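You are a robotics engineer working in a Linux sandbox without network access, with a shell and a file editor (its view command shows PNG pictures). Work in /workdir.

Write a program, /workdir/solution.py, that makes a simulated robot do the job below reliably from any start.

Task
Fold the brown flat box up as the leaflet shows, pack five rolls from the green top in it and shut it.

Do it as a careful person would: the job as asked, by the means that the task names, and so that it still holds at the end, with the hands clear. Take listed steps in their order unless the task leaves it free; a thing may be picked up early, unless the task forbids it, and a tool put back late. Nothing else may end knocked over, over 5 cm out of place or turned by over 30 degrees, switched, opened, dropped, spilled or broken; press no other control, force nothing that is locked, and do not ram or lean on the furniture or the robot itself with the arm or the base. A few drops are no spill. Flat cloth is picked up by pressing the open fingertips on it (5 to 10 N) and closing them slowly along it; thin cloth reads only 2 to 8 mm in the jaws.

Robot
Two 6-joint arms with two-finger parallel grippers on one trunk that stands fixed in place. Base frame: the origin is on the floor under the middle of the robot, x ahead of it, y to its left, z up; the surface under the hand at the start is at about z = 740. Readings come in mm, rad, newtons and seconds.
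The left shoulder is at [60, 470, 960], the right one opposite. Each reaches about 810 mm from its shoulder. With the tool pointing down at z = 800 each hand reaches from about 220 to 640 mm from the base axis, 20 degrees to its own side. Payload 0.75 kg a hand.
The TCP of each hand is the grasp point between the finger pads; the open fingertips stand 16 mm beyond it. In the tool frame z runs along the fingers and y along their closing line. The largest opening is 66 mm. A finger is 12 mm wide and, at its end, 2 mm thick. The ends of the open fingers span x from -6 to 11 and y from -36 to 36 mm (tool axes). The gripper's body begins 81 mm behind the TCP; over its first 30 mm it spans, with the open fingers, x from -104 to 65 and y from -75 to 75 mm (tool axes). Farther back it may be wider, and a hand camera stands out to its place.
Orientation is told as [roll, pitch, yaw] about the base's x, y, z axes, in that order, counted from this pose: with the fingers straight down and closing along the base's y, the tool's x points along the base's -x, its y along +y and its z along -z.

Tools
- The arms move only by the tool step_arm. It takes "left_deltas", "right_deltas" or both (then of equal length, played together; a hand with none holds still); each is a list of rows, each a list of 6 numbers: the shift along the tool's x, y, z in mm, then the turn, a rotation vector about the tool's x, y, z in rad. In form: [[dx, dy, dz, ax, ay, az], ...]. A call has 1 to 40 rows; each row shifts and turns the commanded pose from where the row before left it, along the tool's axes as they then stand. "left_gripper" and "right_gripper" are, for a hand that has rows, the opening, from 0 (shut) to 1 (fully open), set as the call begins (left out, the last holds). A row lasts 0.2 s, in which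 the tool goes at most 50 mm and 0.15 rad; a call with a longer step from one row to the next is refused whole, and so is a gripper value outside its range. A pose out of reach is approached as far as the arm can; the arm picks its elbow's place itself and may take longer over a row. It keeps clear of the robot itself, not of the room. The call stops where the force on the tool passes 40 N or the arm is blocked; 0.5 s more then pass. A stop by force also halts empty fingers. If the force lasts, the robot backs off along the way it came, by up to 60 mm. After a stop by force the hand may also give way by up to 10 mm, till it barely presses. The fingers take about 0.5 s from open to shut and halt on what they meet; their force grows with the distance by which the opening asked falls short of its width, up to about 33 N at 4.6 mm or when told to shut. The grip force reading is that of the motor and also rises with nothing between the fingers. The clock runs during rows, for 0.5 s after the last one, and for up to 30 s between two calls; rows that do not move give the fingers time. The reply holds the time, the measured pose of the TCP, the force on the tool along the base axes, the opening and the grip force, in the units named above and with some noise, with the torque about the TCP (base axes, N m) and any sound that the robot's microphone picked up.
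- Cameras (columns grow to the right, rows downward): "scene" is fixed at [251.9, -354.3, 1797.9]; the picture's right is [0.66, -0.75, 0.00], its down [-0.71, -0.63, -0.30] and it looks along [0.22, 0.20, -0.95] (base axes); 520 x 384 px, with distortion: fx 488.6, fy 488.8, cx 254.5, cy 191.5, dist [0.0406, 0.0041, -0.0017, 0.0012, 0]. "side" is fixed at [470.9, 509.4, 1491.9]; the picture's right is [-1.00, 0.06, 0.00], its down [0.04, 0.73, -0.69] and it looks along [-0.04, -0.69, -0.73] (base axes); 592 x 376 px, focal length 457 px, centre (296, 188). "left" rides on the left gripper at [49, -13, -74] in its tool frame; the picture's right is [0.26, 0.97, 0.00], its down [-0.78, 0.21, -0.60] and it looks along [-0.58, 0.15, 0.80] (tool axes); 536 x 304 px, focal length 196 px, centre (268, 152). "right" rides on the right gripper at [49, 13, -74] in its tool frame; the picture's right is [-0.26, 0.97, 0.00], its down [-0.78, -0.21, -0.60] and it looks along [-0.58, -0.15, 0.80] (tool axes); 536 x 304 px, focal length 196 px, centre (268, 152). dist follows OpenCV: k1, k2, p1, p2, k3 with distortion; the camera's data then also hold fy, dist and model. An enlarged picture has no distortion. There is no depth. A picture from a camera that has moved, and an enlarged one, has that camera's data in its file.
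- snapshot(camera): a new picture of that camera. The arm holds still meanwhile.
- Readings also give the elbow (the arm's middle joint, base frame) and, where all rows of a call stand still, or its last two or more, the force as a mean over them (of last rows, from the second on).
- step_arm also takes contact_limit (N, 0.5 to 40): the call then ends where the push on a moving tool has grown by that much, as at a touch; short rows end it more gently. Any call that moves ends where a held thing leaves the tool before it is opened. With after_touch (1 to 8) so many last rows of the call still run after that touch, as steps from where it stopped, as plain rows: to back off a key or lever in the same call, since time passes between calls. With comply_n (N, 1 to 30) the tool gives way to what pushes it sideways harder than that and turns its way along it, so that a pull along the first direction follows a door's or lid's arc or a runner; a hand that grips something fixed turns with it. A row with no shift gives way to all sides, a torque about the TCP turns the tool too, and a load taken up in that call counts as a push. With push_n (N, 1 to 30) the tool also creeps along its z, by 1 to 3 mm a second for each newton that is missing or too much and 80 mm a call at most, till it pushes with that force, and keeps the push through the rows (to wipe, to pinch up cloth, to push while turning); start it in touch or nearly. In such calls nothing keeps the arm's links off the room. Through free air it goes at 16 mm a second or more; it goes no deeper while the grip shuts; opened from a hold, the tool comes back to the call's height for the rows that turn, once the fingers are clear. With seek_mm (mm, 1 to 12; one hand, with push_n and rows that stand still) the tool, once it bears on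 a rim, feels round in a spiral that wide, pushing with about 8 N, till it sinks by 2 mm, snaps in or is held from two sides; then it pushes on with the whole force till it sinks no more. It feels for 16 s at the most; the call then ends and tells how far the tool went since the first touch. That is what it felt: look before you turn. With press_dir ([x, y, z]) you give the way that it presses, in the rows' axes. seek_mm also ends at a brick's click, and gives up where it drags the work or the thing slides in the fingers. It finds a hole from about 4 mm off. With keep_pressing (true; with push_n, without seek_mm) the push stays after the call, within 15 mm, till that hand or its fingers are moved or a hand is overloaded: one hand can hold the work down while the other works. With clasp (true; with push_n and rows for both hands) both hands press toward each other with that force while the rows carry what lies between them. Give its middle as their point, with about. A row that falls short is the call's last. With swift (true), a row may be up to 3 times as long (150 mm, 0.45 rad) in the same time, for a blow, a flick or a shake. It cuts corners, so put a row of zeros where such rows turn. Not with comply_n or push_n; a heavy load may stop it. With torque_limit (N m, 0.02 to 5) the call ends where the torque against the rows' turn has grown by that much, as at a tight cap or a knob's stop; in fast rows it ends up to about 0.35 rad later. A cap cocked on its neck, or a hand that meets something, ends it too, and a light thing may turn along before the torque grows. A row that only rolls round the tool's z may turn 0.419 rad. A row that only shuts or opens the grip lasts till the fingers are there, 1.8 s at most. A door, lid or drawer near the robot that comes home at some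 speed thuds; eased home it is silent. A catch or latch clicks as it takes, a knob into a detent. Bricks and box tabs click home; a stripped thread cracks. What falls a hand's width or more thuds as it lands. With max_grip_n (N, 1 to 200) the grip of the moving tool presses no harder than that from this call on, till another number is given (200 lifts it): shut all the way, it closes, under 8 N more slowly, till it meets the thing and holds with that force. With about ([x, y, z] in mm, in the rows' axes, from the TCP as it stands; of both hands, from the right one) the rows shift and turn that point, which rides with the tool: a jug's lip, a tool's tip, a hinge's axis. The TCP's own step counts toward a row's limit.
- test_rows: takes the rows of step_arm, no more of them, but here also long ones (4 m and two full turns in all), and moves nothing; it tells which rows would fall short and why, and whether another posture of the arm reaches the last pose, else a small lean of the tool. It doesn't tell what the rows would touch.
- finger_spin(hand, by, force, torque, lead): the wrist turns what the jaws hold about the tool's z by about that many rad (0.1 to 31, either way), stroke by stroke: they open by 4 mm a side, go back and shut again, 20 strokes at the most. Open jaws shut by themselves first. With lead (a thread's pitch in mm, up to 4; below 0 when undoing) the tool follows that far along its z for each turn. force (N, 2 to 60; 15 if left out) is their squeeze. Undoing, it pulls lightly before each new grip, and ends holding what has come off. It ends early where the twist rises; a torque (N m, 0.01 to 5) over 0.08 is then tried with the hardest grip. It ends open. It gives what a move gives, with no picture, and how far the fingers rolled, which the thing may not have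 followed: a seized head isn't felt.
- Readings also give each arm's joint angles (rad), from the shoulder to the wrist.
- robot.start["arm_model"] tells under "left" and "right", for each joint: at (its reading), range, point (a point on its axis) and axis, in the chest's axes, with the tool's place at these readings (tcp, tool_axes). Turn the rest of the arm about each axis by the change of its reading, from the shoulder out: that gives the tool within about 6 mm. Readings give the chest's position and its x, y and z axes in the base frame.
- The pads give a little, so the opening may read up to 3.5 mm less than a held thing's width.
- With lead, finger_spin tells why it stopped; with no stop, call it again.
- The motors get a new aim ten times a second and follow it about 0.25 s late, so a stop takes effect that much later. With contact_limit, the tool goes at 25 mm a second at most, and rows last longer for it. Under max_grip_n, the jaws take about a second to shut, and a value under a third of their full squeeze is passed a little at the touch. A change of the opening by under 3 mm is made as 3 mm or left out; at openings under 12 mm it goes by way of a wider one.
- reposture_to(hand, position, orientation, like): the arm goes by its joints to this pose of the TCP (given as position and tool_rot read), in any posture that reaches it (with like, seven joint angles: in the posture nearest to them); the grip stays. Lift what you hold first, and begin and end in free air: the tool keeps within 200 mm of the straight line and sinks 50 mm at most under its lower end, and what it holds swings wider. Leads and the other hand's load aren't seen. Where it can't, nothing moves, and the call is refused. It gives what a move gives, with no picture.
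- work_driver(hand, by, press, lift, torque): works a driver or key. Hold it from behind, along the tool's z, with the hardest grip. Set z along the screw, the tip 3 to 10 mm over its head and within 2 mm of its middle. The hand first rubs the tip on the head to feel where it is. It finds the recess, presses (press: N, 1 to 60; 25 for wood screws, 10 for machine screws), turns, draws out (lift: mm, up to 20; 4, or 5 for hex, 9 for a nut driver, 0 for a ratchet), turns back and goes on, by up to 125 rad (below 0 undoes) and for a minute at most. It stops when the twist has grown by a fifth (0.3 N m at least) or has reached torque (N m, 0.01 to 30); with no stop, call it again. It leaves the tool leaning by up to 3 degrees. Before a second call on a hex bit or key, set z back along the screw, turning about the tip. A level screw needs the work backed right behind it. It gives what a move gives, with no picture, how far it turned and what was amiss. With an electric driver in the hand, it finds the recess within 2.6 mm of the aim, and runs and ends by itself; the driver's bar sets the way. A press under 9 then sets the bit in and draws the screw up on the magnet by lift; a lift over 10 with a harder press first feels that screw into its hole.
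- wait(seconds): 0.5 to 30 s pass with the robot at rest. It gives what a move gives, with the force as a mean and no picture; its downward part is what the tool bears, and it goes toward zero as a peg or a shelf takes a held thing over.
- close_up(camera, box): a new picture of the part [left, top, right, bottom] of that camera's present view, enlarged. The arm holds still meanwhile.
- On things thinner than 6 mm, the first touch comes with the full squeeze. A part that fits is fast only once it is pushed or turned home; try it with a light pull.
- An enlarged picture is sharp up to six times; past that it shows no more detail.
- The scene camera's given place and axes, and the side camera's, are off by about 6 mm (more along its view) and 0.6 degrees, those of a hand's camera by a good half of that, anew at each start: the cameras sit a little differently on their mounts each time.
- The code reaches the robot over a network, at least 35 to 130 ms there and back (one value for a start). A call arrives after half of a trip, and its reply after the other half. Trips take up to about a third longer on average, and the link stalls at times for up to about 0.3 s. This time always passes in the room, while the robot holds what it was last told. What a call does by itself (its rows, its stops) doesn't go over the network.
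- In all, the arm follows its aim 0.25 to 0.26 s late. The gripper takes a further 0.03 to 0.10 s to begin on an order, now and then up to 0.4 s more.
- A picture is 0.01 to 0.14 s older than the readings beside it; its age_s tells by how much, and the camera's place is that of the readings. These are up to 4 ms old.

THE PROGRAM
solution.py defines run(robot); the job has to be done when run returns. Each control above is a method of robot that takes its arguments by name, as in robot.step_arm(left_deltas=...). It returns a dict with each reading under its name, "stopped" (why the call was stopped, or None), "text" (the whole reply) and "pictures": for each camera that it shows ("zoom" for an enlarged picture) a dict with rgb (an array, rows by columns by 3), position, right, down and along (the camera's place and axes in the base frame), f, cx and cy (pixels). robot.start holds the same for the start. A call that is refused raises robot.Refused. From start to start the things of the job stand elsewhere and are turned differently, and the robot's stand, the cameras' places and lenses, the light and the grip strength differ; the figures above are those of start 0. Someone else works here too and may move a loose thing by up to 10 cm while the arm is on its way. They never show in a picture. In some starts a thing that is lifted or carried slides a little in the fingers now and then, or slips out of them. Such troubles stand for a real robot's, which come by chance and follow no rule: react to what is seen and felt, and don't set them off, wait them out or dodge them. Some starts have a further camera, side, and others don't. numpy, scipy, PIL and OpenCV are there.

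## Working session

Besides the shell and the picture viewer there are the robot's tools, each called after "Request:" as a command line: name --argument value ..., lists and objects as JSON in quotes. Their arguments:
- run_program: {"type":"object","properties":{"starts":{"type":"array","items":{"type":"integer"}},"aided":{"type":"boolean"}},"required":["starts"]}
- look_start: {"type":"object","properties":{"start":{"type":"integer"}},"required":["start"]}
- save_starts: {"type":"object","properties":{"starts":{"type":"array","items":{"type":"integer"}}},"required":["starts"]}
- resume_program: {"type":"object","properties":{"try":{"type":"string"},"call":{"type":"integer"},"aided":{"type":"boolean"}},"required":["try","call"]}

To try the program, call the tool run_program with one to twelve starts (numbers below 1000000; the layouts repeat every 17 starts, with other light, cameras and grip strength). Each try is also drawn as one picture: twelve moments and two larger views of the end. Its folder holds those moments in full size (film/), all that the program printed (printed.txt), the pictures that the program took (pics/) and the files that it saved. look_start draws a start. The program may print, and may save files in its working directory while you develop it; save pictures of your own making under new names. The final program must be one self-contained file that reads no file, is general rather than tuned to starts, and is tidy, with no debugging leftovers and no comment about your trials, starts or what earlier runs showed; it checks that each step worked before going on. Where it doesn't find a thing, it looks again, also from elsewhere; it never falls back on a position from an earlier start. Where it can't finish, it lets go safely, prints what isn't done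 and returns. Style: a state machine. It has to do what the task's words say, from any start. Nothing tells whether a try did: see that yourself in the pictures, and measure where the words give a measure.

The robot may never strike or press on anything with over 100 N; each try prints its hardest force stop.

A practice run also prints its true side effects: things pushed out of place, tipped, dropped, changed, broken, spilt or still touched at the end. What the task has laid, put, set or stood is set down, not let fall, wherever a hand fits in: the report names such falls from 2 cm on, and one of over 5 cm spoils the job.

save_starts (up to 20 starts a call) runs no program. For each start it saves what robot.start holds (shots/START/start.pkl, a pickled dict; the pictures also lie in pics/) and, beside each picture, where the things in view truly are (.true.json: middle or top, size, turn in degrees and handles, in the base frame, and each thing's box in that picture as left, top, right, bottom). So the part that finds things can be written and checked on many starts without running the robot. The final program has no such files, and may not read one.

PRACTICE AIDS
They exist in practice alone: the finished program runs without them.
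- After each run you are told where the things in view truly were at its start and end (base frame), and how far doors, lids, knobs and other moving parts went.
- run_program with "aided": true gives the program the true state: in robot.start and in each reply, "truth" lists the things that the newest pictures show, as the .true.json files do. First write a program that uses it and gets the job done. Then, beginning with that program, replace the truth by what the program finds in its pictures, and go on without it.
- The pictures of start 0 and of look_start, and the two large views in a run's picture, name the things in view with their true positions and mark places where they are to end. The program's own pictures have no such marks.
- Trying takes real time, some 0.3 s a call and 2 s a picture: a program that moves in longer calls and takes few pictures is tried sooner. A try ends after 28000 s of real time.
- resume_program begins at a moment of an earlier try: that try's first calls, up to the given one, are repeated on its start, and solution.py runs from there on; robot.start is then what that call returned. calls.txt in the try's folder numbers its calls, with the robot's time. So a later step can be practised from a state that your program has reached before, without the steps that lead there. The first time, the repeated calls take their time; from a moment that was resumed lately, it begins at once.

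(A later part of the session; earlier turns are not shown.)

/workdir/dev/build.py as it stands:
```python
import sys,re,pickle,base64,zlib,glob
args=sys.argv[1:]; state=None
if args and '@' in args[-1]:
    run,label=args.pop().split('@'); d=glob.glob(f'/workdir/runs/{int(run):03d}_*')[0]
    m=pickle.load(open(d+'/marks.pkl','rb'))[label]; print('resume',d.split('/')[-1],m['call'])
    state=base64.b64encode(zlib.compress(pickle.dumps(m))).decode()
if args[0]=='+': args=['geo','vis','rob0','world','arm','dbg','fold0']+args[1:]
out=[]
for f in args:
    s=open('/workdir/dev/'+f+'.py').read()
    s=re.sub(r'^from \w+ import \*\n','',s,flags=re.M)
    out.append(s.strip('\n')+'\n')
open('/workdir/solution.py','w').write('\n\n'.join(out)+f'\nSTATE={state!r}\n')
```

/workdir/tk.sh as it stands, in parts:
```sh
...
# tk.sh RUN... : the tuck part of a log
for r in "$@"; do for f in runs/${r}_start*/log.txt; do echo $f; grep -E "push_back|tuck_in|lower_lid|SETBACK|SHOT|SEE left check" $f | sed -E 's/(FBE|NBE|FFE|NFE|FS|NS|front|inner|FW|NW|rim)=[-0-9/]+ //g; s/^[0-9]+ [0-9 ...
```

```bash
cd /workdir; awk '/MARK shut/{f=1} f' runs/173_start457/log.txt | grep -v -E "park|let_go|draw_back" | sed -E 's/(FBE|NBE|NFE|FFE|FS|NS|front|inner|rim)=[-0-9/]+ //g; s/^[0-9]+ [0-9]+s //; s/ w[0-9]+ g[0-9]+//' | cut -c1-135 | grep -v -E "tuck_in:1766|swing_lid" | head -90
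```

```text
=== MARK shut.838 real 899
look_at_lid:2040 R14 tip -151,-169,198 miss -1,1,-2 F-5,-9,-2 | NW=96 tuck=80 box 395 22 0 
840 SEE right look_at_lid:2040 ok clash 0.01 1.3s box 400 22 0.5 err [5.  0.1 0.5] NBE=93/89
shut:2077 L14 tip -1,128,80 miss -1,0,2 F2,-2,4 | NW=96 tuck=80 box 395 22 0 
842 SEE left shut:2077 ok clash 0.01 0.2s box 398 23 0.3 err [3.  0.7 0.3] inner=101/90
shut:2078 L6 tip 4,85,39 miss 4,0,-0 F-8,7,6 | NW=96 box 395 22 0 
shut:2078 L1 tip 3,84,40 miss 3,-1,1 F10,-5,-8 | NW=96 box 395 22 0 
shut:2079 R17 tip 2,-348,42 miss 2,0,2 F-2,-1,4 | tuck=80 box 395 22 0 
lower_lid:1749 R3 tip 1,-65,61 miss 1,2,1 F-10,-5,8 | back=90 lid=54 tuck=80 box 396 22 1 
lower_lid:1749 R1 tip 1,-65,59 miss 1,1,2 F-7,-4,8 | back=90 lid=56 tuck=80 box 396 22 1 
lower_lid:1749 R1 tip 1,-64,58 miss 1,0,2 F-7,-7,7 | back=90 lid=58 tuck=80 box 396 22 1 
lower_lid:1749 R1 tip 1,-64,56 miss 1,0,-0 F-7,-6,7 | back=90 lid=60 tuck=80 box 396 22 1 
tuck_in:1758 L7 tip -0,137,104 miss -0,-0,1 F9,-5,-8 | back=90 FW=92 lid=61 tuck=80 box 396 22 1 
857 SEE left tuck_in:1760 ok clash 0.11 0.4s box 398 22 0.4 err [ 2.3  0.3 -0.6] back=86/90 lid=66/61
tuck_in:1763 L5 tip 1,88,103 miss 1,1,-0 F-10,7,3 | back=90 lid=61 tuck=80 box 396 22 1 
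tuck_in:1763 L1 tip 1,87,103 miss 1,-1,-0 F-9,6,3 | back=90 lid=62 tuck=80 box 396 22 1 
tuck_in:1764 L6 tip 2,64,88 miss 2,1,-0 F-9,8,3 | back=90 lid=62 tuck=105 box 396 22 1 
tuck_in:1764 L1 tip 0,63,87 miss 0,0,-2 F-9,7,4 | back=90 lid=62 tuck=107 box 396 22 1 
lower_lid:1749 R2 tip 1,-64,53 miss 1,-1,-0 F-6,-6,7 | back=89 lid=66 tuck=107 box 396 22 1 
tuck_in:1767 L2 tip 1,65,81 miss 1,1,-0 F2,-1,4 | back=89 lid=68 tuck=103 box 396 22 1 
lower_lid:1749 R1 tip 1,-63,49 miss 1,-2,-1 F-6,-6,7 | back=88 lid=71 tuck=102 box 396 22 1 
tuck_in:1767 L3 tip 2,67,70 miss 2,1,-1 F1,-0,4 | back=88 lid=72 tuck=102 box 396 22 1 
lower_lid:1749 R2 tip 1,-62,46 miss 1,-2,-2 F-5,-6,6 | back=88 lid=76 tuck=101 box 396 22 1 
tuck_in:1767 L3 tip 1,68,60 miss 1,1,-2 F2,0,4 | back=88 lid=76 tuck=101 box 396 22 1 
tuck_in:1767 L1 tip 0,69,60 miss 0,2,-1 F2,-0,-7 | back=88 lid=76 tuck=100 box 396 22 1 
tuck_in:1767 L1 tip 1,68,64 miss 1,1,2 F9,-4,-0 | back=88 lid=77 tuck=102 box 396 22 1 
tuck_in:1767 L1 tip 1,68,61 miss 1,1,-0 F-9,7,4 | back=88 lid=77 tuck=101 box 396 22 1 
lower_lid:1749 R2 tip 1,-61,42 miss 1,-2,-2 F-8,-9,10 | back=88 lid=81 tuck=102 box 396 22 1 
tuck_in:1767 L1 tip 1,68,60 miss 1,1,-1 F-8,7,4 | back=88 lid=81 tuck=102 box 396 22 1 
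tuck_in:1769 L6 tip 1,131,100 miss 1,-1,3 F9,-6,-7 | back=88 FW=92 lid=81 tuck=95 box 396 23 1 
lower_lid:1749 R2 tip 1,-59,37 miss 1,-2,-2 F-6,-6,8 | back=88 FW=92 lid=87 tuck=92 box 396 23 1 
lower_lid:1749 R2 tip 1,-59,33 miss 1,-2,-2 F-6,-7,7 | back=88 FW=92 lid=92 tuck=88 box 396 24 1 
press_lid_home:1780 L8 tip -2,61,75 miss -2,3,-4 F-2,3,4 | back=88 lid=92 tuck=88 box 396 24 1 
press_lid_home:1780 L1 tip 0,58,77 miss 0,-1,-1 F-0,0,-6 | back=88 lid=92 tuck=88 box 396 24 1 
press_lid_home:1781 L7 tip -2,59,49 miss -2,0,-2 F2,1,8 | back=88 lid=94 tuck=85 box 396 24 1 
press_lid_home:1782 R7 tip -0,-108,89 miss -0,-1,2 F8,7,-6 | back=88 lid=95 tuck=85 box 396 24 1 
press_lid_home:1783 L6 tip -1,57,107 miss -1,-2,-2 F-1,1,-8 | back=88 lid=94 tuck=86 box 396 25 1 
=== MARK check.880 real 975
check:2104 L14 tip -32,151,108 miss -2,1,-2 F10,-7,-4 | lid=94 NW=95 tuck=86 box 396 25 1 
883 SEE left check:2104 ok clash 0.01 1.9s box 401 24 0.9 err [ 4.7 -0.6 -0.1] lid=92/94 NW=88/95
check:2111 L26 tip -1,55,99 miss -1,-0,-1 F-11,13,-2 | FW=92 lid=94 NW=95 tuck=86 box 396 25 1 
check:2112 L1 tip -1,54,91 miss -1,-1,1 F2,-3,4 | FW=92 lid=94 NW=95 tuck=86 box 396 25 1 
check:2112 L1 tip -1,56,88 miss -1,1,-2 F4,-3,5 | FW=92 lid=94 NW=95 tuck=86 box 396 25 1 
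check:2113 L10 tip -0,56,51 miss -0,1,-3 F2,-3,4 | FW=92 lid=94 NW=95 tuck=86 box 396 25 1 
check:2113 L1 tip -1,55,53 miss -1,0,-1 F-3,4,-6 | FW=92 lid=94 NW=95 tuck=86 box 396 25 1 
check:2114 L5 tip 0,54,109 miss 0,-1,-1 F-1,1,-7 | FW=92 lid=94 NW=95 tuck=86 box 396 25 1 
check:2104 L26 tip -30,148,110 miss -0,-2,-0 F6,-6,-3 | lid=94 NW=95 tuck=86 box 396 25 1 
891 SEE left check:2104 ok clash 0.24 1.7s box 401 24 0.8 err [ 4.8 -0.7 -0.2] lid=71/94 NW=88/95
!!! SETBACK check the lid does not stay shut check:2115
895 SEE scene locate:1334 ok clash 0.00 0.3s box 400 23 1.1 err [ 4.2 -2.   0.1] inner=101/92
896 SEE scene recover:2138 ok clash 0.01 1.9s box 400 24 1.0 err [ 4.  -1.2 -0. ] inner=101/92
896 SEE scene recover:2138 ok clash 0.01 0.6s box 400 24 0.9 err [ 3.9 -1.1 -0.1] inner=101/92
=== MARK shut.896 real 1000
look_at_lid:2040 R14 tip -151,-173,201 miss -1,-3,1 F-6,-8,-2 | back=88 lid=94 NW=95 box 396 25 1 
898 SEE right look_at_lid:2040 ok clash 0.01 1.8s box 401 25 1.0 err [ 5.1 -0.3  0. ] back=88/88 lid=90/94 NW=86/95
=== MARK check.898 real 1004
check:2104 L14 tip -31,149,111 miss -1,-1,1 F-7,8,2 | lid=94 NW=95 tuck=86 box 396 25 1 
901 SEE left check:2104 ok clash 0.24 1.6s box 401 24 0.8 err [ 4.6 -0.7 -0.2] lid=72/94 tuck=95/86 NW=86/95
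!!! SETBACK check the lid does not stay shut check:2115
905 SEE scene locate:1334 ok clash 0.01 0.3s box 400 23 1.1 err [ 4.1 -2.3  0.1] inner=101/92
906 SEE scene recover:2138 ok clash 0.01 1.8s box 400 24 0.9 err [ 3.9 -1.3 -0.1] inner=101/92
906 SEE scene recover:2138 ok clash 0.00 0.7s box 400 24 0.9 err [ 3.8 -1.2 -0.1] inner=101/92
=== MARK shut.906 real 1017
look_at_lid:2040 R14 tip -151,-168,200 miss -1,2,0 F-5,-9,-1 | back=88 lid=94 NW=95 box 396 25 1 
908 SEE right look_at_lid:2040 ok clash 0.01 1.7s box 401 24 1.1 err [ 5.1 -0.6  0.1] back=88/88 lid=91/94 NW=85/95
=== MARK check.908 real 1021
check:2104 L14 tip -31,151,110 miss -1,1,0 F-8,8,1 | lid=94 NW=95 tuck=86 box 396 25 1 
911 SEE left check:2104 ok clash 0.01 1.7s box 401 25 0.9 err [ 4.9 -0.3 -0.1] lid=91/94 tuck=69/86 NW=85/95
check:2111 L26 tip 2,55,98 miss 2,0,-2 F-12,14,-2 | FW=92 lid=94 NW=95 tuck=86 box 396 25 1 
check:2112 L1 tip 2,55,91 miss 2,0,1 F3,-2,3 | FW=92 lid=94 tuck=86 box 396 25 1 
check:2112 L1 tip 0,56,86 miss 0,1,-4 F13,-14,-2 | FW=92 lid=94 NW=95 tuck=86 box 396 25 1 
check:2113 L10 tip -0,54,51 miss -0,-1,-3 F4,-3,5 | FW=92 lid=94 NW=95 tuck=86 box 396 25 1 
check:2113 L1 tip -0,55,52 miss -0,0,-2 F-3,4,-7 | FW=92 lid=94 NW=95 tuck=86 box 396 25 1 
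check:2113 L1 tip -0,55,52 miss -0,0,-2 F1,-1,-6 | FW=92 lid=94 NW=95 tuck=86 box 396 25 1 
check:2114 L5 tip -0,55,109 miss -0,-0,-1 F-2,3,-6 | FW=92 lid=94 NW=95 tuck=86 box 396 25 1 
check:2104 L26 tip -27,150,110 miss 3,-0,0 F11,-9,-2 | lid=94 NW=95 tuck=86 box 396 25 1 
920 SEE left check:2104 ok clash 0.00 1.5s box 401 25 0.9 err [ 4.8 -0.4 -0.1] lid=91/94 tuck=69/86 NW=85/95
SHOT end box 396 25 1 [[350.0, -19.0, 753.0, 0.0], [347.0, 64.0, 753.0, 0.0], [443.0, 62.0, 753.0, 0.0], [446.0, -20.0, 753.0, 0.0], [3
END real 1038 offsets [ 0.8  0.2  0.1 -2.3 -1.9 -1.6] [ 1.   0.3 -0.1 -2.9 -1.3 -0.4]
```

```bash
cd /workdir; ls; wc -l src/*.py; cat build.py
```

```text
build.py
dev
ed.py
ends.py
l.sh
last.sh
lip.sh
lip2.py
lk.py
lo.sh
lock.sh
mock.py
mock_extra.py
p.sh
passes.py
pic.py
pics
pk.sh
r.sh
runs
seg.sh
setpics.py
shots
shut.sh
solution.py
solution_139.py
solution_146.py
src
src_070
src_082
src_101
src_103
src_115
src_122
src_128
src_137
src_139
src_145
src_146
src_151
src_165
src_169
src_173
start0
sum.sh
tk.sh
tmp
tuck.py
v.sh
   275 src/1_geometry.py
   381 src/2_vision.py
   118 src/3_world.py
   245 src/4_rig.py
   229 src/5_moves.py
   932 src/6_job.py
   119 src/dev.py
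    20 src/x1.py
     6 src/x2.py
     5 src/x3.py
    21 src/x4.py
    24 src/x5.py
     8 src/x6.py
     9 src/x7.py
  2392 total
#!/usr/bin/env python3
"""build.py final | dev [RUN@label] [K=V ...]"""
import sys,glob,pickle,base64,zlib,os
args=sys.argv[1:]
parts=[open(f).read().strip('\n') for f in sorted(glob.glob('/workdir/src/[0-9]_*.py'))]
src='\n\n\n'.join(parts)+'\n'
open('/workdir/tmp/sol.py','w').write(src)
if not args: sys.exit()
if args[0]=='dev':
    state=None; opts={}; ms=[]
    for a in args[1:]:
        if '=' in a: k,v=a.split('=',1); opts[k]=v
        elif '@' in a:
            run,label=a.split('@'); run,_,st=run.partition('/'); d=glob.glob(f'/workdir/runs/{int(run):03d}_'+(f'start{st}' if st else '*'))[0]
            marks=pickle.load(open(d+'/marks.pkl','rb'))
            key=[k for k in marks if k==label] or [k for k in marks if k.startswith(label)]
            m=marks[key[0]]; print('resume',d.split('/')[-1],key[0],m['call'])
            ms.append(m); state=base64.b64encode(zlib.compress(pickle.dumps(ms))).decode()
    src+=f'\n\nSTATE={state!r}\nOPTS={opts!r}\n'+open('/workdir/src/dev.py').read()
    if 'extra' in opts: src+='\n\n'+open('/workdir/src/'+opts['extra']+'.py').read()
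open('/workdir/solution.py','w').write(src)
```

```bash
cd /workdir; cat src/6_job.py
```

```text
# ------------------------------------------------------------------------------------------------------------- job

PARKED = {"left": frame(DOWN, (300, 430, 1000)), "right": frame(DOWN, (300, -600, 1000))}
SIDES_PLACE = on_table(420, -255)
FOLDING_PLACE = on_table(395, -85)
ROLL_AREA = (210, -240), (750, 390)
LOOKOUTS = (500, 230), (360, 200), (220, 240), (430, 30), (270, 70), (400, -130)
ROLL_SEATS = ((48, -43), (-48, -43), (48, 37), (-48, 37), (0, -3))
EARS = {end: [f"{side} {end} ear" for side in ("near", "far")] for end in ("back", "front")}
EAR_SWEEP = 168
LOCKING_HOLD, ABOVE_SLOTS = -57, 22
OVER_ROLLS, OVER_WALLS, BEFORE_BOX = 27, 62, 145
LID_FLAPS = {"near wing": (93, 165), "far wing": (93, 165), "tuck": (58, 136)}
LOCKED = {**front_folds(90, 180), "near side": 89, "far side": 89, "near front ear": 90, "far front ear": 90}
OPEN_FRONTS = [front_folds(front, lip) for front in range(0, 67, 6) for lip in range(0, 73, 8)]
OPEN_FRONTS += [{"front": front, "rim": rim, "inner": inner}
                for front in range(30, 67, 6) for rim in (20, 36, 50) for inner in (44, 56, 68)]
FRONT_OPTIONS = OPEN_FRONTS + [front_folds(90, 180)]
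LOCK_OPTIONS = [{**LOCKED, **option, "near side": 76, "far side": 76} for option in OPEN_FRONTS] + [LOCKED]
LIP_OPTIONS = [{"rim": rim, "inner": inner} for rim in range(30, 81, 10) for inner in range(10, 81, 10)]
LID_GUESSES = [{"back": back, "lid": lid} for back, lid in ((0, 0), (24, 0), (45, 15), (52, 47), (88, 90))]
LID_OPTIONS = [{"back": back, "lid": lid} for back in range(0, 91, 6) for lid in range(0, 97, 6)]
AJAR_OPTIONS = [{"back": back, "lid": lid} for back in (86, 90) for lid in range(52, 79, 2)]


def options_for(name):
    return [{name: fold} for fold in range(0, 101, 3)]


class Job:
    """The state machine. Each state does one step, checks it and gives the next state."""

    def __init__(self, robot):
        self.robot, self.world = robot, World()
        self.left, self.right = (Hand(name, robot, self.world) for name in ("left", "right"))
        self.left.other, self.right.other = self.right, self.left
        self.scene = View("scene", robot.start["pictures"]["scene"])
        self.rolls, self.green, self.packed, self.creased = [], None, [], set()
        self.pinning, self.packing_place = None, None

    # ---- looking

    def park(self, *hands):
        for hand in hands or (self.left, self.right):
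            if apart(hand.goal, PARKED[hand.name])[0] > 20:
                hand.travel(PARKED[hand.name], OPEN, above=230)

    def scene_view(self, points=None):
        """A picture from the scene camera, enlarged to the part that holds the points if there are any."""
        if points is None:
            picture = self.robot.snapshot(camera="scene")["pictures"]["scene"]
        else:
            self.scene.pose = self.world.camera(self.scene)
            at = self.scene.project(points)
            part = np.clip([*at.min(0), *at.max(0)], 0, [*self.scene.size] * 2)
            picture = self.robot.close_up(camera="scene", box=[int(v) for v in part])["pictures"]["zoom"]
        view = View("scene", picture, self.scene.cast)
        view.pose = self.world.camera(view)
        return view

    def box_view(self):
        return self.scene_view(apply(self.world.box(), level_grid((-190, -360), (191, 221), 20, 40).reshape(-1, 3)))

    def locate(self, yaws, guesses=({},)):
        """Finds the box anywhere in the scene camera's picture, with the best of some guesses at its folds."""
        self.park()
        view = self.scene_view()
        near = self.world.x[:2] if self.world.x[:2].any() else vec(450, -200)
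        found = [(*find_box(view, {**self.world.folds(), **guess}, near, yaws), guess) for guess in guesses]
        place, quality, guess = max(found, key=lambda entry: entry[1])
        if quality < 0.3:
            raise Setback("the box is not in the picture")
        for index, (value, sigma) in enumerate(zip(place, (20, 20, 0.06))):
            self.world.reset(index, value, sigma)
        self.world.expect(guess, 8)
        self.world.see(view)

    def observe(self, hand, options=(), slack=4.0, earlier=()):
        """Looks at the box with a hand's camera, if need be from farther back. It may have slid by about `slack`."""
        for again in (False, True):
            if again:
                hand.move([hand.goal @ shift(0, 0, -55)], step=20)
            view = hand.look()
            for mm, reach in ((slack, 12), (10, 40)):
                self.world.loosen(mm, mm / 4)
                if self.world.see(view, options, reach, earlier):
                    hand.cast = view.cast if hand.cast is None else hand.cast
                    return view
        raise Setback("the box does not look as expected")

    def look_from(self, hand, pose, options=(), slack=4.0, above=110, earlier=()):
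        pose = within_reach(hand.name, pose)
        if pose is None:
            raise Setback("the box is out of reach")
        hand.travel(pose, OPEN, above)
        return self.observe(hand, options, slack, earlier)

    def calibrate(self, hand, centre, views):
        """Looks at the box in several postures, which tells how far off the arm's joints read."""
        for offset, toward, tilt, spin in views:
            tip = apply(self.world.box(), centre) + offset
            back = unit((SHOULDER[hand.name] - tip) * (1, 1, 0))
            while spare_reach(hand.name, pointing(tip, toward, tilt, spin)) < 20:
                tip = tip + 10 * back
            self.look_from(hand, pointing(tip, toward, tilt, spin), slack=0.3)

    def views_of_top(self, points):
        """Pictures of the top: the scene camera's, then the left hand's from one place after another."""
        self.park()
        yield self.scene_view(points)
        for x, y in LOOKOUTS:
            self.left.travel(within_reach("left", pointing(vec(x, y, TABLE_Z + 220))), OPEN)
            yield self.left.look()

    def list_rolls(self):
        """Finds the rolls on the green top and maps where the top is free."""
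        grid, wanted = level_grid(*ROLL_AREA, 5, TABLE_Z), ROLLS - len(self.packed)
        self.rolls, green = [], np.zeros(grid.shape[:2], bool)
        for view in self.views_of_top(grid[::10, ::10].reshape(-1, 3)):
            if len(self.rolls) < wanted:
                self.rolls += [roll for roll in find_rolls(view, *ROLL_AREA) if not self.in_box(roll)
                               and all(np.linalg.norm(roll - other) > 45 for other in self.rolls)]
            card, seen = view.from_above(view.card, grid)
            green |= (card < -0.3) & seen
            if view.name != "scene" and len(self.rolls) >= wanted:
                break
        for roll in self.rolls:
            green |= np.linalg.norm(grid[..., :2] - roll, axis=2) < ROLL_RADIUS + 14
        green = cv2.morphologyEx(green.astype(np.uint8), cv2.MORPH_CLOSE, np.ones((3, 3), np.uint8))
        margin = 5 * cv2.distanceTransform(green, cv2.DIST_L2, 5)
        self.green = [grid[margin > least][:, :2] for least in (ROLL_RADIUS + 10, ROLL_RADIUS - 2)]

    def rolls_in_box(self):
        view = self.look_from(self.left, self.world.box() @ pointing(vec(-40, 85, 125), -70, 5))
        middle = self.world.x[:2]
        return [roll for roll in find_rolls(view, middle - 110, middle + 110, TABLE_Z + CARD, 1.0)
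                if self.in_box(roll)]

    def box_is_at(self, place, mm, degrees):
        return np.less(apart(self.world.box(), place), (mm, degrees)).all()

    def in_box(self, point):
        return is_in(self.world.box(), point)

    # ---- holding and shifting the box

    def stand_by(self, hand):
        """Takes a hand to its own side of the box, out of the other one's way."""
        end = -1 if hand is self.right else 1
        hand.travel(self.world.box() @ pointing(vec(0, 200 * end, 110), -90 * end, 20))

    def pin(self, hand):
        """Holds the base down with a hand's open fingertips, leaning away from the other hand."""
        if self.pinning is hand:
            return
        self.unpin()
        end = -1 if hand is self.right else 1

        def pose(height):
            return self.world.box() @ pointing(vec(0, 68 * end, height + 2.3), -90 * end, 28, 180)

        self.stand_by(hand.other)
        hand.travel(pose(90), 46, settle=1, tolerance=3)
        hand.move([pose(10)], step=25, settle=1)
        self.pinning = hand
        hand.send(hand.plan([pose(2)], 4, 0.1) + hand.plan([pose(1)], 0.3, 0.1, 22))

    def unpin(self):
        hand, self.pinning = self.pinning, None
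        if hand:
            start = hand.goal
            hand.send(hand.plan([up(5) @ start], 2, 0.1) + hand.plan([up(95) @ start], 30, 0.1))

    def drag_blank(self):
        """Shifts and turns the flat blank, with the fingertips pressed on it, until its near side lies handy."""
        hand = self.right
        for _ in range(4):
            turned = on_table(*self.world.x[:2], np.clip(self.world.x[2], -0.15, 0.5))
            least_x = apply(turned, np.vstack(list(CORNERS.values())))[:, 0].min()
            by = max(266 - apply(turned, vec(-160, 0, 0))[0], min(200 - least_x, 0))
            askew = apart(turned, self.world.box())[1] > 9
            if -30 < by < 10 and not askew:
                return

            def pose(height, k=0.0):
                held = pointing(vec(0, -230 if askew else -40, height))
                return between(self.world.box(), shift(by, 0, 0) @ turned, k) @ held

            self.look_from(hand, pose(70))
            hand.move([pose(10)], step=20)
            hand.send(hand.plan([pose(2)], 4, 0.1) + hand.plan([pose(1)], 0.5, 0.1, 10)
                      + hand.plan([pose(1, k) for k in (0.3, 0.6, 1)], 12, 0.05, 10)
                      + hand.plan([pose(5, 1)], 2, 0.1) + hand.plan([pose(70, 1)], 30, 0.1))
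            self.locate(self.world.x[2] + np.radians(np.arange(-60, 61, 4)))

    def bring(self, goal, mm=14, degrees=4):
        """Slides the box by its near side wall until it stands at the goal."""
        hand = self.right
        for _ in range(3):
            if self.box_is_at(goal, mm, degrees):
                return
            self.unpin()
            self.park(self.left)
            across, fold = Across(hand, "near side"), max(self.world.fold("near side"), 84)

            def pose(width, lift=0.0):
                return up(lift) @ across.middle(36 * xz(fold) - HALF * EZ, fold - 90, width)

            hand.travel(pose(40, 45), 40)
            self.observe(hand)
            hand.move([pose(40)], step=15, settle=1)
            hand.push([pose(2)], 0)
            start = self.world.box()
            path = [between(start, goal, k) @ inverse(start) @ pose(2, 1.5) for k in np.linspace(0, 1, 6)]
            hand.push(path + [up(-1.5) @ path[-1]], step=20, twist=0.06)
            self.world.moved_to(goal)
            hand.set_width(40, rows=1)
            hand.move([pose(40, 70)])
            self.observe(hand, slack=8)
        raise Setback("the box does not come to its place")

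    def hold_front(self, along, lean, height):
        """Takes the locked front wall in the left hand's jaws."""
        hand = self.left
        across = Across(hand, "front", along, lean)
        hand.travel(across.middle(vec(-3.5, 0, 75), 0, 36), 36)
        self.observe(hand)
        hand.move([across.middle(vec(-3.5, 0, height), 0, 36)], step=15, settle=1)
        hand.set_width(0)
        if not 5 < hand.width < 14:
            raise Setback("the front wall is not in the jaws")

    def let_front_go(self):
        self.left.push([self.left.goal] * 2, 34, FULL_GRIP)
        self.left.move([up(65) @ self.left.goal])

    # ---- folding

    def measure_flap(self, across, name):
        """Gives a flap's fold, seen from high up outside its crease and from inside."""
        views = []
        for out, height, back, slack in ((10 if name == "tuck" else 50, 190, 50, 12), (-55, 110, 60, 0.5)):
            pose = across.middle(vec(out, 0, height), 0, OPEN) @ shift(back, 0, 0)
            views.append(self.look_from(across.hand, pose, options_for(name), slack, earlier=views))
        return self.world.fold(name)

    def fold_flap(self, name, enough, last):
        """Folds a flap over with the right hand, pass by pass, until it stays up by itself."""
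        hand, reached, outer = self.right, 0.0, 0.0
        for _ in range(10):
            across = Across(hand, name, FLAP_ALONG[name])
            if self.measure_flap(across, name) >= enough - (6 if reached > last - 5 else 0) and name in self.creased:
                return
            work = FlapPass(across, name, outer)
            hand.move([work.over(70), work.over()], work.width)
            self.observe(hand, slack=0.5)
            work = FlapPass(across, name, outer)
            work.land()
            self.creased.add(name)
            reached = work.fold(last)
            outer = np.clip(outer + (-0.25 if work.slid else 0.4), -0.5, 1.2)
            self.world.expect({name: max(rest_after(reached), work.start)}, 10)
            self.world.expect({part: max(self.world.fold(part), 0) for part in carried_by([name]) - {name}}, 1.5)
        raise Setback(f"the {name} does not stay up")

    def sweep_ear(self, hand, name):
        """Turns an ear in, far past its place. The finger pushes low, so that the side wall doesn't give instead."""
        def pose(fold):
            return ear_pose(hand, name, fold)

        astride = ear_pose(hand, name, 0, OPEN, 32)
        hand.travel(up(65) @ astride, OPEN)
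        self.observe(hand, slack=1)
        hand.move([up(10) @ ear_pose(hand, name, 0, OPEN, 32)], step=20, settle=1, tolerance=2)
        hand.push([ear_pose(hand, name, 0, gap=6)], 20, step=4, settle=1)
        for folds in np.split(np.linspace(0, EAR_SWEEP, 18), 6):
            hand.push([pose(fold) for fold in folds], step=6)
        hand.push([pose(EAR_SWEEP + 6)], step=8)
        hand.push([pose(fold) for fold in np.linspace(EAR_SWEEP, 75, 6)] + [up(75) @ pose(75)], step=15)
        self.world.expect({name: 85, PANELS[name][0]: 72}, 6)

    def turn_ears_in(self, hand, end):
        self.bring(FOLDING_PLACE, 20, 6)
        self.pin(hand.other)
        for name in EARS[end]:
            for _ in range(3):
                if self.world.fold(name) > 72:
                    break
                self.sweep_ear(hand, name)
                self.look_from(hand, self.world.box() @ ear_view(name), options_for(name))
            else:
                raise Setback(f"the {name} does not stay in")

    def look_at_front(self):
        """Gives the folds of the front wall and of its lip, the rim with the inner wall."""
        across = Across(self.left, "front")
        self.look_from(self.left, across.outer(vec(75, 0, 120), -5) @ shift(45, 0, 0), FRONT_OPTIONS)
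        return max(self.world.fold("front"), 0), max(self.world.fold("rim") + self.world.fold("inner"), 0)

    def lift_front(self, front, lip):
        """Goes under the raised lip and carries the front wall upright."""
< truncated lines 302-604 >
...ck("something is in the roll's way")
        hand.taken_at, held = None, hand.width > 46
        hand.set_width(60, rows=1)
        hand.move([up(70) @ pose])
        if not held:
            raise Setback("the roll has slipped from the jaws")

    def shift_roll(self, hand, index, allowed, cost):
        """Carries a roll low over the top to the best of the allowed spots that is free."""
        others = self.rolls[:index] + self.rolls[index + 1:]
        spots = [spot for area in self.green for spot in sorted(filter(allowed, area), key=cost)
                 if all(np.linalg.norm(spot - other) > 63 for other in others)]
        self.rolls[index] = self.carry(hand, self.rolls[index], spots, others)

    @staticmethod
    def is_aside(point, margin=0):
        return (point - margin > (270, 165)).all() and np.linalg.norm(point - SHOULDER["left"][:2]) + margin < 650

    def put_aside(self, index):
        """Brings a roll on the top to the left, off the place where the box is folded and near the left hand."""
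        left, right = (np.linalg.norm(self.rolls[index] - SHOULDER[name][:2]) for name in ("left", "right"))
        hand = self.right if left > max(right, 680) else self.left
        self.park(hand.other)
        if min(left, right) > 700:
            self.shift_roll(hand, index, lambda spot: np.linalg.norm(spot - SHOULDER[hand.name][:2]) < 665,
                            lambda spot: np.linalg.norm(spot - self.rolls[index]))
        if hand is self.right:
            self.shift_roll(hand, index, lambda spot: spot[0] > 330, lambda spot: np.linalg.norm(spot - (380, -10)))
            self.park(hand)
        self.shift_roll(self.left, index, lambda spot: self.is_aside(spot, 12),
                        lambda spot: 5 * abs(spot[1] - 210) + spot[0])

    # ---- states

    def survey(self):
        self.locate(np.radians(np.arange(-180, 180, 4)))
        self.calibrate(self.right, vec(0, -70, 0), (((-60, -50, 115), 80, 0, 0), ((-20, 70, 95), 110, 20, -90),
                                                    ((-100, 40, 95), -140, 18, -130)))
        self.park(self.right)
        self.calibrate(self.left, vec(0, 150, 0), (((-20, 90, 115), -80, 20, 0), ((-90, 70, 95), -60, 15, -45),
                                                   ((20, 70, 90), -70, 35, 50)))
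        return "clear"

    def clear(self):
        for _ in range(3):
            self.list_rolls()
            if len(self.rolls) < ROLLS:
                raise Setback(f"only {len(self.rolls)} rolls are to be seen")
            if all(self.is_aside(roll) for roll in self.rolls):
                return "near_side"
            for index in sorted(range(len(self.rolls)), key=lambda i: -self.rolls[i][1]):
                if not self.is_aside(self.rolls[index]):
                    self.put_aside(index)
        raise Setback("the rolls do not stay aside")

    def near_side(self):
        self.park(self.left)
        if self.world.fold("near side") < 30:
            self.drag_blank()
        self.fold_flap("near side", 78, 148)
        return "far_side"

    def far_side(self):
        self.bring(SIDES_PLACE)
        self.fold_flap("far side", 78, 148)
        return "lip"

    def lip(self):
        self.bring(SIDES_PLACE, 35, 12)
        self.fold_flap("rim", 20, 64)
        return "back_ears"

    def back_ears(self):
        self.turn_ears_in(self.right, "back")
        return "front_ears"

    def front_ears(self):
        self.turn_ears_in(self.left, "front")
        return "front_wall"

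    def front_wall(self):
        self.bring(FOLDING_PLACE, 30, 10)
        if not self.pinning:
            self.stand_by(self.right)
        for _ in range(4):
            front, lip = self.look_at_front()
            if lip > 150:
                self.unpin()
                self.right.travel(self.world.box() @ pointing(vec(88, -60, 110), 90, 24, 180))
                self.hold_front(LOCKING_HOLD, -22, ABOVE_SLOTS)
                return "lock"
            if front > 26:
                return "lip_over"
            self.pin(self.right)
            self.lift_front(front, max(lip, 15))
        raise Setback("the front wall does not stay up")

    def lip_over(self):
        self.roll_lip_over()
        self.push_lip_down()
        return "lock"

    def lock(self):
        if self.clicks < 2:
            self.press_tabs_home()
        self.let_front_go()
        front, lip = self.look_at_front()
        if front < 84 or lip < 150 or self.clicks < 2:
            raise Setback("the front wall has not locked")
        self.world.expect(LOCKED, 1)
        self.press_rim_level()
        return "lid_flaps"

    def lid_flaps(self):
        self.park(self.left)
        for name, (enough, last) in LID_FLAPS.items():
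            if self.world.fold(name) < enough - 6 or name not in self.creased:
                self.bring(on_table(418, -110), 60 if name != "near wing" or self.world.x[0] > 408 else 8, 10)
                self.fold_flap(name, enough, last)
        return "to_rolls"

    def to_rolls(self):
        if self.packing_place is None:
            self.packing_place = on_table(395, min([60] + [roll[1] - 148 for roll in self.rolls]))
        if self.box_is_at(self.packing_place, 40, 12):
            return "back_wall"
        if self.world.x[1] < -60:
            self.bring(FOLDING_PLACE, 50, 10)
            self.stand_by(self.right)
        near_trunk = apply(self.world.box(), vec(0, 82, 0))[0] < 360
        self.hold_front(*((25, 0) if near_trunk else (-40, -22)), 30)
        start, held = self.world.box(), self.left.goal
        self.left.push([up(1) @ between(start, self.packing_place, k) @ inverse(start) @ held for k in (0.3, 0.6, 1)],
                       step=15, settle=1)
        self.world.moved_to(self.packing_place)
        self.let_front_go()
        self.observe(self.left)
        if not self.box_is_at(self.packing_place, 30, 10):
            raise Setback("the box does not come to the rolls")
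        return "back_wall"

    def back_wall(self):
        view = self.look_at_lid()
        if self.world.fold("back") < 15:
            blocking = [name for name in EARS["back"]
                        if self.world.see(view, options_for(name), 6) and self.world.fold(name) < 79]
            self.hold_front(0, 0, 14)
            for name in blocking:
                self.sweep_ear(self.right, name)
                self.world.expect(LOCKED, 1)
            self.crease_back()
            self.let_front_go()
            self.look_at_lid()
        if self.world.fold("back") < 15:
            raise Setback("the lid does not stay off the top")
        self.park(self.right)
        return "pack"

    def crease_back(self):
        """Tips the empty box forward, goes under the lid and raises it once, so that it stays off the top."""
        left, right = self.left, self.right
        across, box, held = Across(right, "back"), self.world.box(), left.goal
        right.travel(across.inner(vec(250, 0, 40), -45, 20), 20, above=150)

        def tipped(angle):
            return box @ about(vec(0, 83, 0), turn_deg(-EX, angle)) @ inverse(box) @ held

        left.push([tipped(angle) for angle in (5, 10, 17)], twist=0.06)
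        right.push([paddle(across, back, lid, width=20) for back, lid in ((14, 0), (20, 2), (25, 4))], step=16)
        left.push([tipped(angle) for angle in (12, 6, 0)], twist=0.06, press=3)
        rise = (33, 7), (42, 9), (52, 11), (62, 12), (72, 12), (80, 12)
        right.push([paddle(across, back, lid, width=20) for back, lid in rise], step=14)
        right.push([paddle(across, back, lid, width=20) for back, lid in rise[-2::-1] + ((22, 3), (12, 0))]
                   + [across.inner(vec(260, 0, 45), -45, 20)], step=20)
        self.world.expect({"back": 24, "lid": 0}, 8)

    def look_at_lid(self):
        pose = self.world.box() @ pointing(vec(-150, -170, 200), 20, 5)
        return self.look_from(self.right, pose, LID_OPTIONS, above=200)

    def pack(self):
        for _ in range(2 * ROLLS):
            inside = self.rolls_in_box()
            seats = {seat: apply(self.world.box(), vec(*seat, 0))[:2] for seat in ROLL_SEATS}
            self.packed = [seat for seat in self.packed
                           if any(np.linalg.norm(seats[seat] - roll) < 14 for roll in inside)]
            if len(self.packed) == ROLLS:
                return "shut"
            strays = [roll for roll in inside if all(np.linalg.norm(seats[seat] - roll) >= 14 for seat in self.packed)]
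            if not (strays or self.rolls):
                self.list_rolls()
            if not (strays or self.rolls):
                raise Setback("a roll is missing")
            seat = next(seat for seat in ROLL_SEATS if seat not in self.packed)
            for roll in strays or self.rolls:
                others = [other for other in inside + self.rolls if other is not roll]
                if self.plan_carry(self.left, roll, [seats[seat]], others):
                    break
            else:
                if not strays:
                    self.put_aside(0)
                    continue
            self.rolls = [other for other in self.rolls if other is not roll]
            self.carry(self.left, roll, [seats[seat]], others)
            self.packed.append(seat)
        raise Setback("the rolls do not stay in their places")

    def shut(self):
        self.look_at_lid()
        back, lid = self.world.fold("back"), self.world.fold("lid")
        if back + lid > 174:
            return "check"
        if lid < 25 and not self.box_is_at(self.packing_place, 45, 15):
            return "to_rolls"
        front, behind = Across(self.left, "front"), Across(self.right, "back")
        self.look_from(self.left, poke(front, 125, 80, -35))
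        self.left.move([poke(front, 100, 42), poke(front, 83, 42)], 0, step=12, settle=1)
        self.right.travel(behind.inner(vec(260, 0, 45), -45, 20), 20, above=200)
        if lid < 25:
            self.swing_lid_up(behind, back + 0.7 * lid - 9)
        else:
            self.push_back_wall_up(behind, back, lid)
        for rise in (36, 33, 30):
            reached = self.lower_lid(behind, rise)
        if reached > 35:
            raise Setback("the lid's wings do not go in")
        self.tuck_in(front, behind, reached)
        for rise in (7, 3):
            self.lower_lid(behind, rise)
        self.press_lid_home(front, behind)
        self.world.expect({"back": 88, "lid": 90, "tuck": 88, "near wing": 88, "far wing": 88,
                           "near back ear": 90, "far back ear": 90}, 2)
        return "check"

    def check(self):
        hand = self.left

        def pose(height):
            return self.world.box() @ pointing(vec(0, 55, height), 0, 0, 90)

        self.park(self.right)
        for least in (-9, 3, 6):
            self.look_from(hand, self.world.box() @ pointing(vec(-30, 150, 110), -70, 10), LID_OPTIONS)
            gap = 180 - self.world.fold("back") - self.world.fold("lid")
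            if gap > 14:
                break
            if gap < least:
                self.park()
                return "done"
            hand.travel(pose(100), 50)
            hand.move([pose(90)], step=10, settle=1)
            hand.push([pose(60), pose(54)], step=4, press=2 + max(least, 0), settle=2)
            hand.send(hand.plan([pose(60)], 2, 0.1) + hand.plan([pose(110)], 25, 0.1))
        raise Setback("the lid does not stay shut")

    def let_go(self):
        """Sets down what is carried, opens both hands and lifts them clear."""
        self.pinning = None
        for hand in (self.left, self.right):
            hand.drop_plans()
            back, hand.taken_at = hand.taken_at, None
            if back is not None and hand.width > 46:
                hand.travel(up(30) @ back, above=90)
                self.set_down(hand, back)
            elif hand.pose[2, 3] < TABLE_Z + 130:
                hand.set_width(min(max(hand.width + 12, 30), OPEN), grip=FULL_GRIP)
                hand.draw_back()

    def recover(self, unsure):
        """Lets go, finds the box again and measures the folds that were being worked on."""
        self.let_go()
        guesses = LID_GUESSES if LID_OPTIONS in unsure else [{}]
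        self.locate(self.world.x[2] + np.radians(np.arange(-45, 46, 3)), guesses)
        if unsure:
            view = self.box_view()
            for options in unsure:
                self.world.see(view, options, reach=24)


Step = collections.namedtuple("Step", "words retry unsure")
STEPS = {
    "survey": Step("finding the box", "survey", []),
    "clear": Step("putting the rolls aside", "clear", []),
    "near_side": Step("folding up the near side", "near_side", [options_for("near side")]),
    "far_side": Step("folding up the far side", "far_side", [options_for("far side")]),
    "lip": Step("creasing the front wall's lip", "lip", [options_for("rim")]),
    "back_ears": Step("turning in the back ears", "back_ears", [options_for(ear) for ear in EARS["back"]]),
    "front_ears": Step("turning in the front ears", "front_ears", [options_for(ear) for ear in EARS["front"]]),
    "front_wall": Step("folding up the front wall", "front_wall", [FRONT_OPTIONS]),
    "lip_over": Step("folding the lip over", "front_wall", [LOCK_OPTIONS]),
    "lock": Step("locking the front wall", "front_wall", [LOCK_OPTIONS]),
    "lid_flaps": Step("folding the lid's flaps", "lid_flaps", [options_for(flap) for flap in LID_FLAPS]),
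    "to_rolls": Step("bringing the box to the rolls", "to_rolls", []),
    "back_wall": Step("creasing the back wall", "to_rolls", [LID_OPTIONS]),
    "pack": Step("packing the rolls", "to_rolls", []),
    "shut": Step("shutting the lid", "shut", [LID_OPTIONS, options_for("tuck")]),
    "check": Step("pressing the lid home", "shut", [LID_OPTIONS, options_for("tuck")]),
}
TRIES = 6
TROUBLES = Setback, ArithmeticError, ValueError, cv2.error


def work_through(job, state):
    """Goes from state to state until the job is done or a step has failed too often; gives the last state."""
    setbacks, failed = collections.Counter(), None
    while state != "done" and max(setbacks.values(), default=0) < TRIES:
        try:
            if failed:
                job.recover(STEPS[failed].unsure)
            failed = None
            state = getattr(job, state)()
        except (*TROUBLES, job.robot.Refused) as trouble:
            failed = failed or state
            print(f"Setback in {STEPS[failed].words}: {trouble}")
            setbacks[failed] += 1
            state = STEPS[failed].retry
    return state


def run(robot):
    job = Job(robot)
    state = work_through(job, "survey")
    if state == "done":
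        print("The box is folded, packed with five rolls and shut.")
        return
    for retreat in (job.let_go, job.park):
        with contextlib.suppress(*TROUBLES, robot.Refused):
            retreat()
    print("Not done:", ", ".join(step.words for step in list(STEPS.values())[list(STEPS).index(state):]))
```

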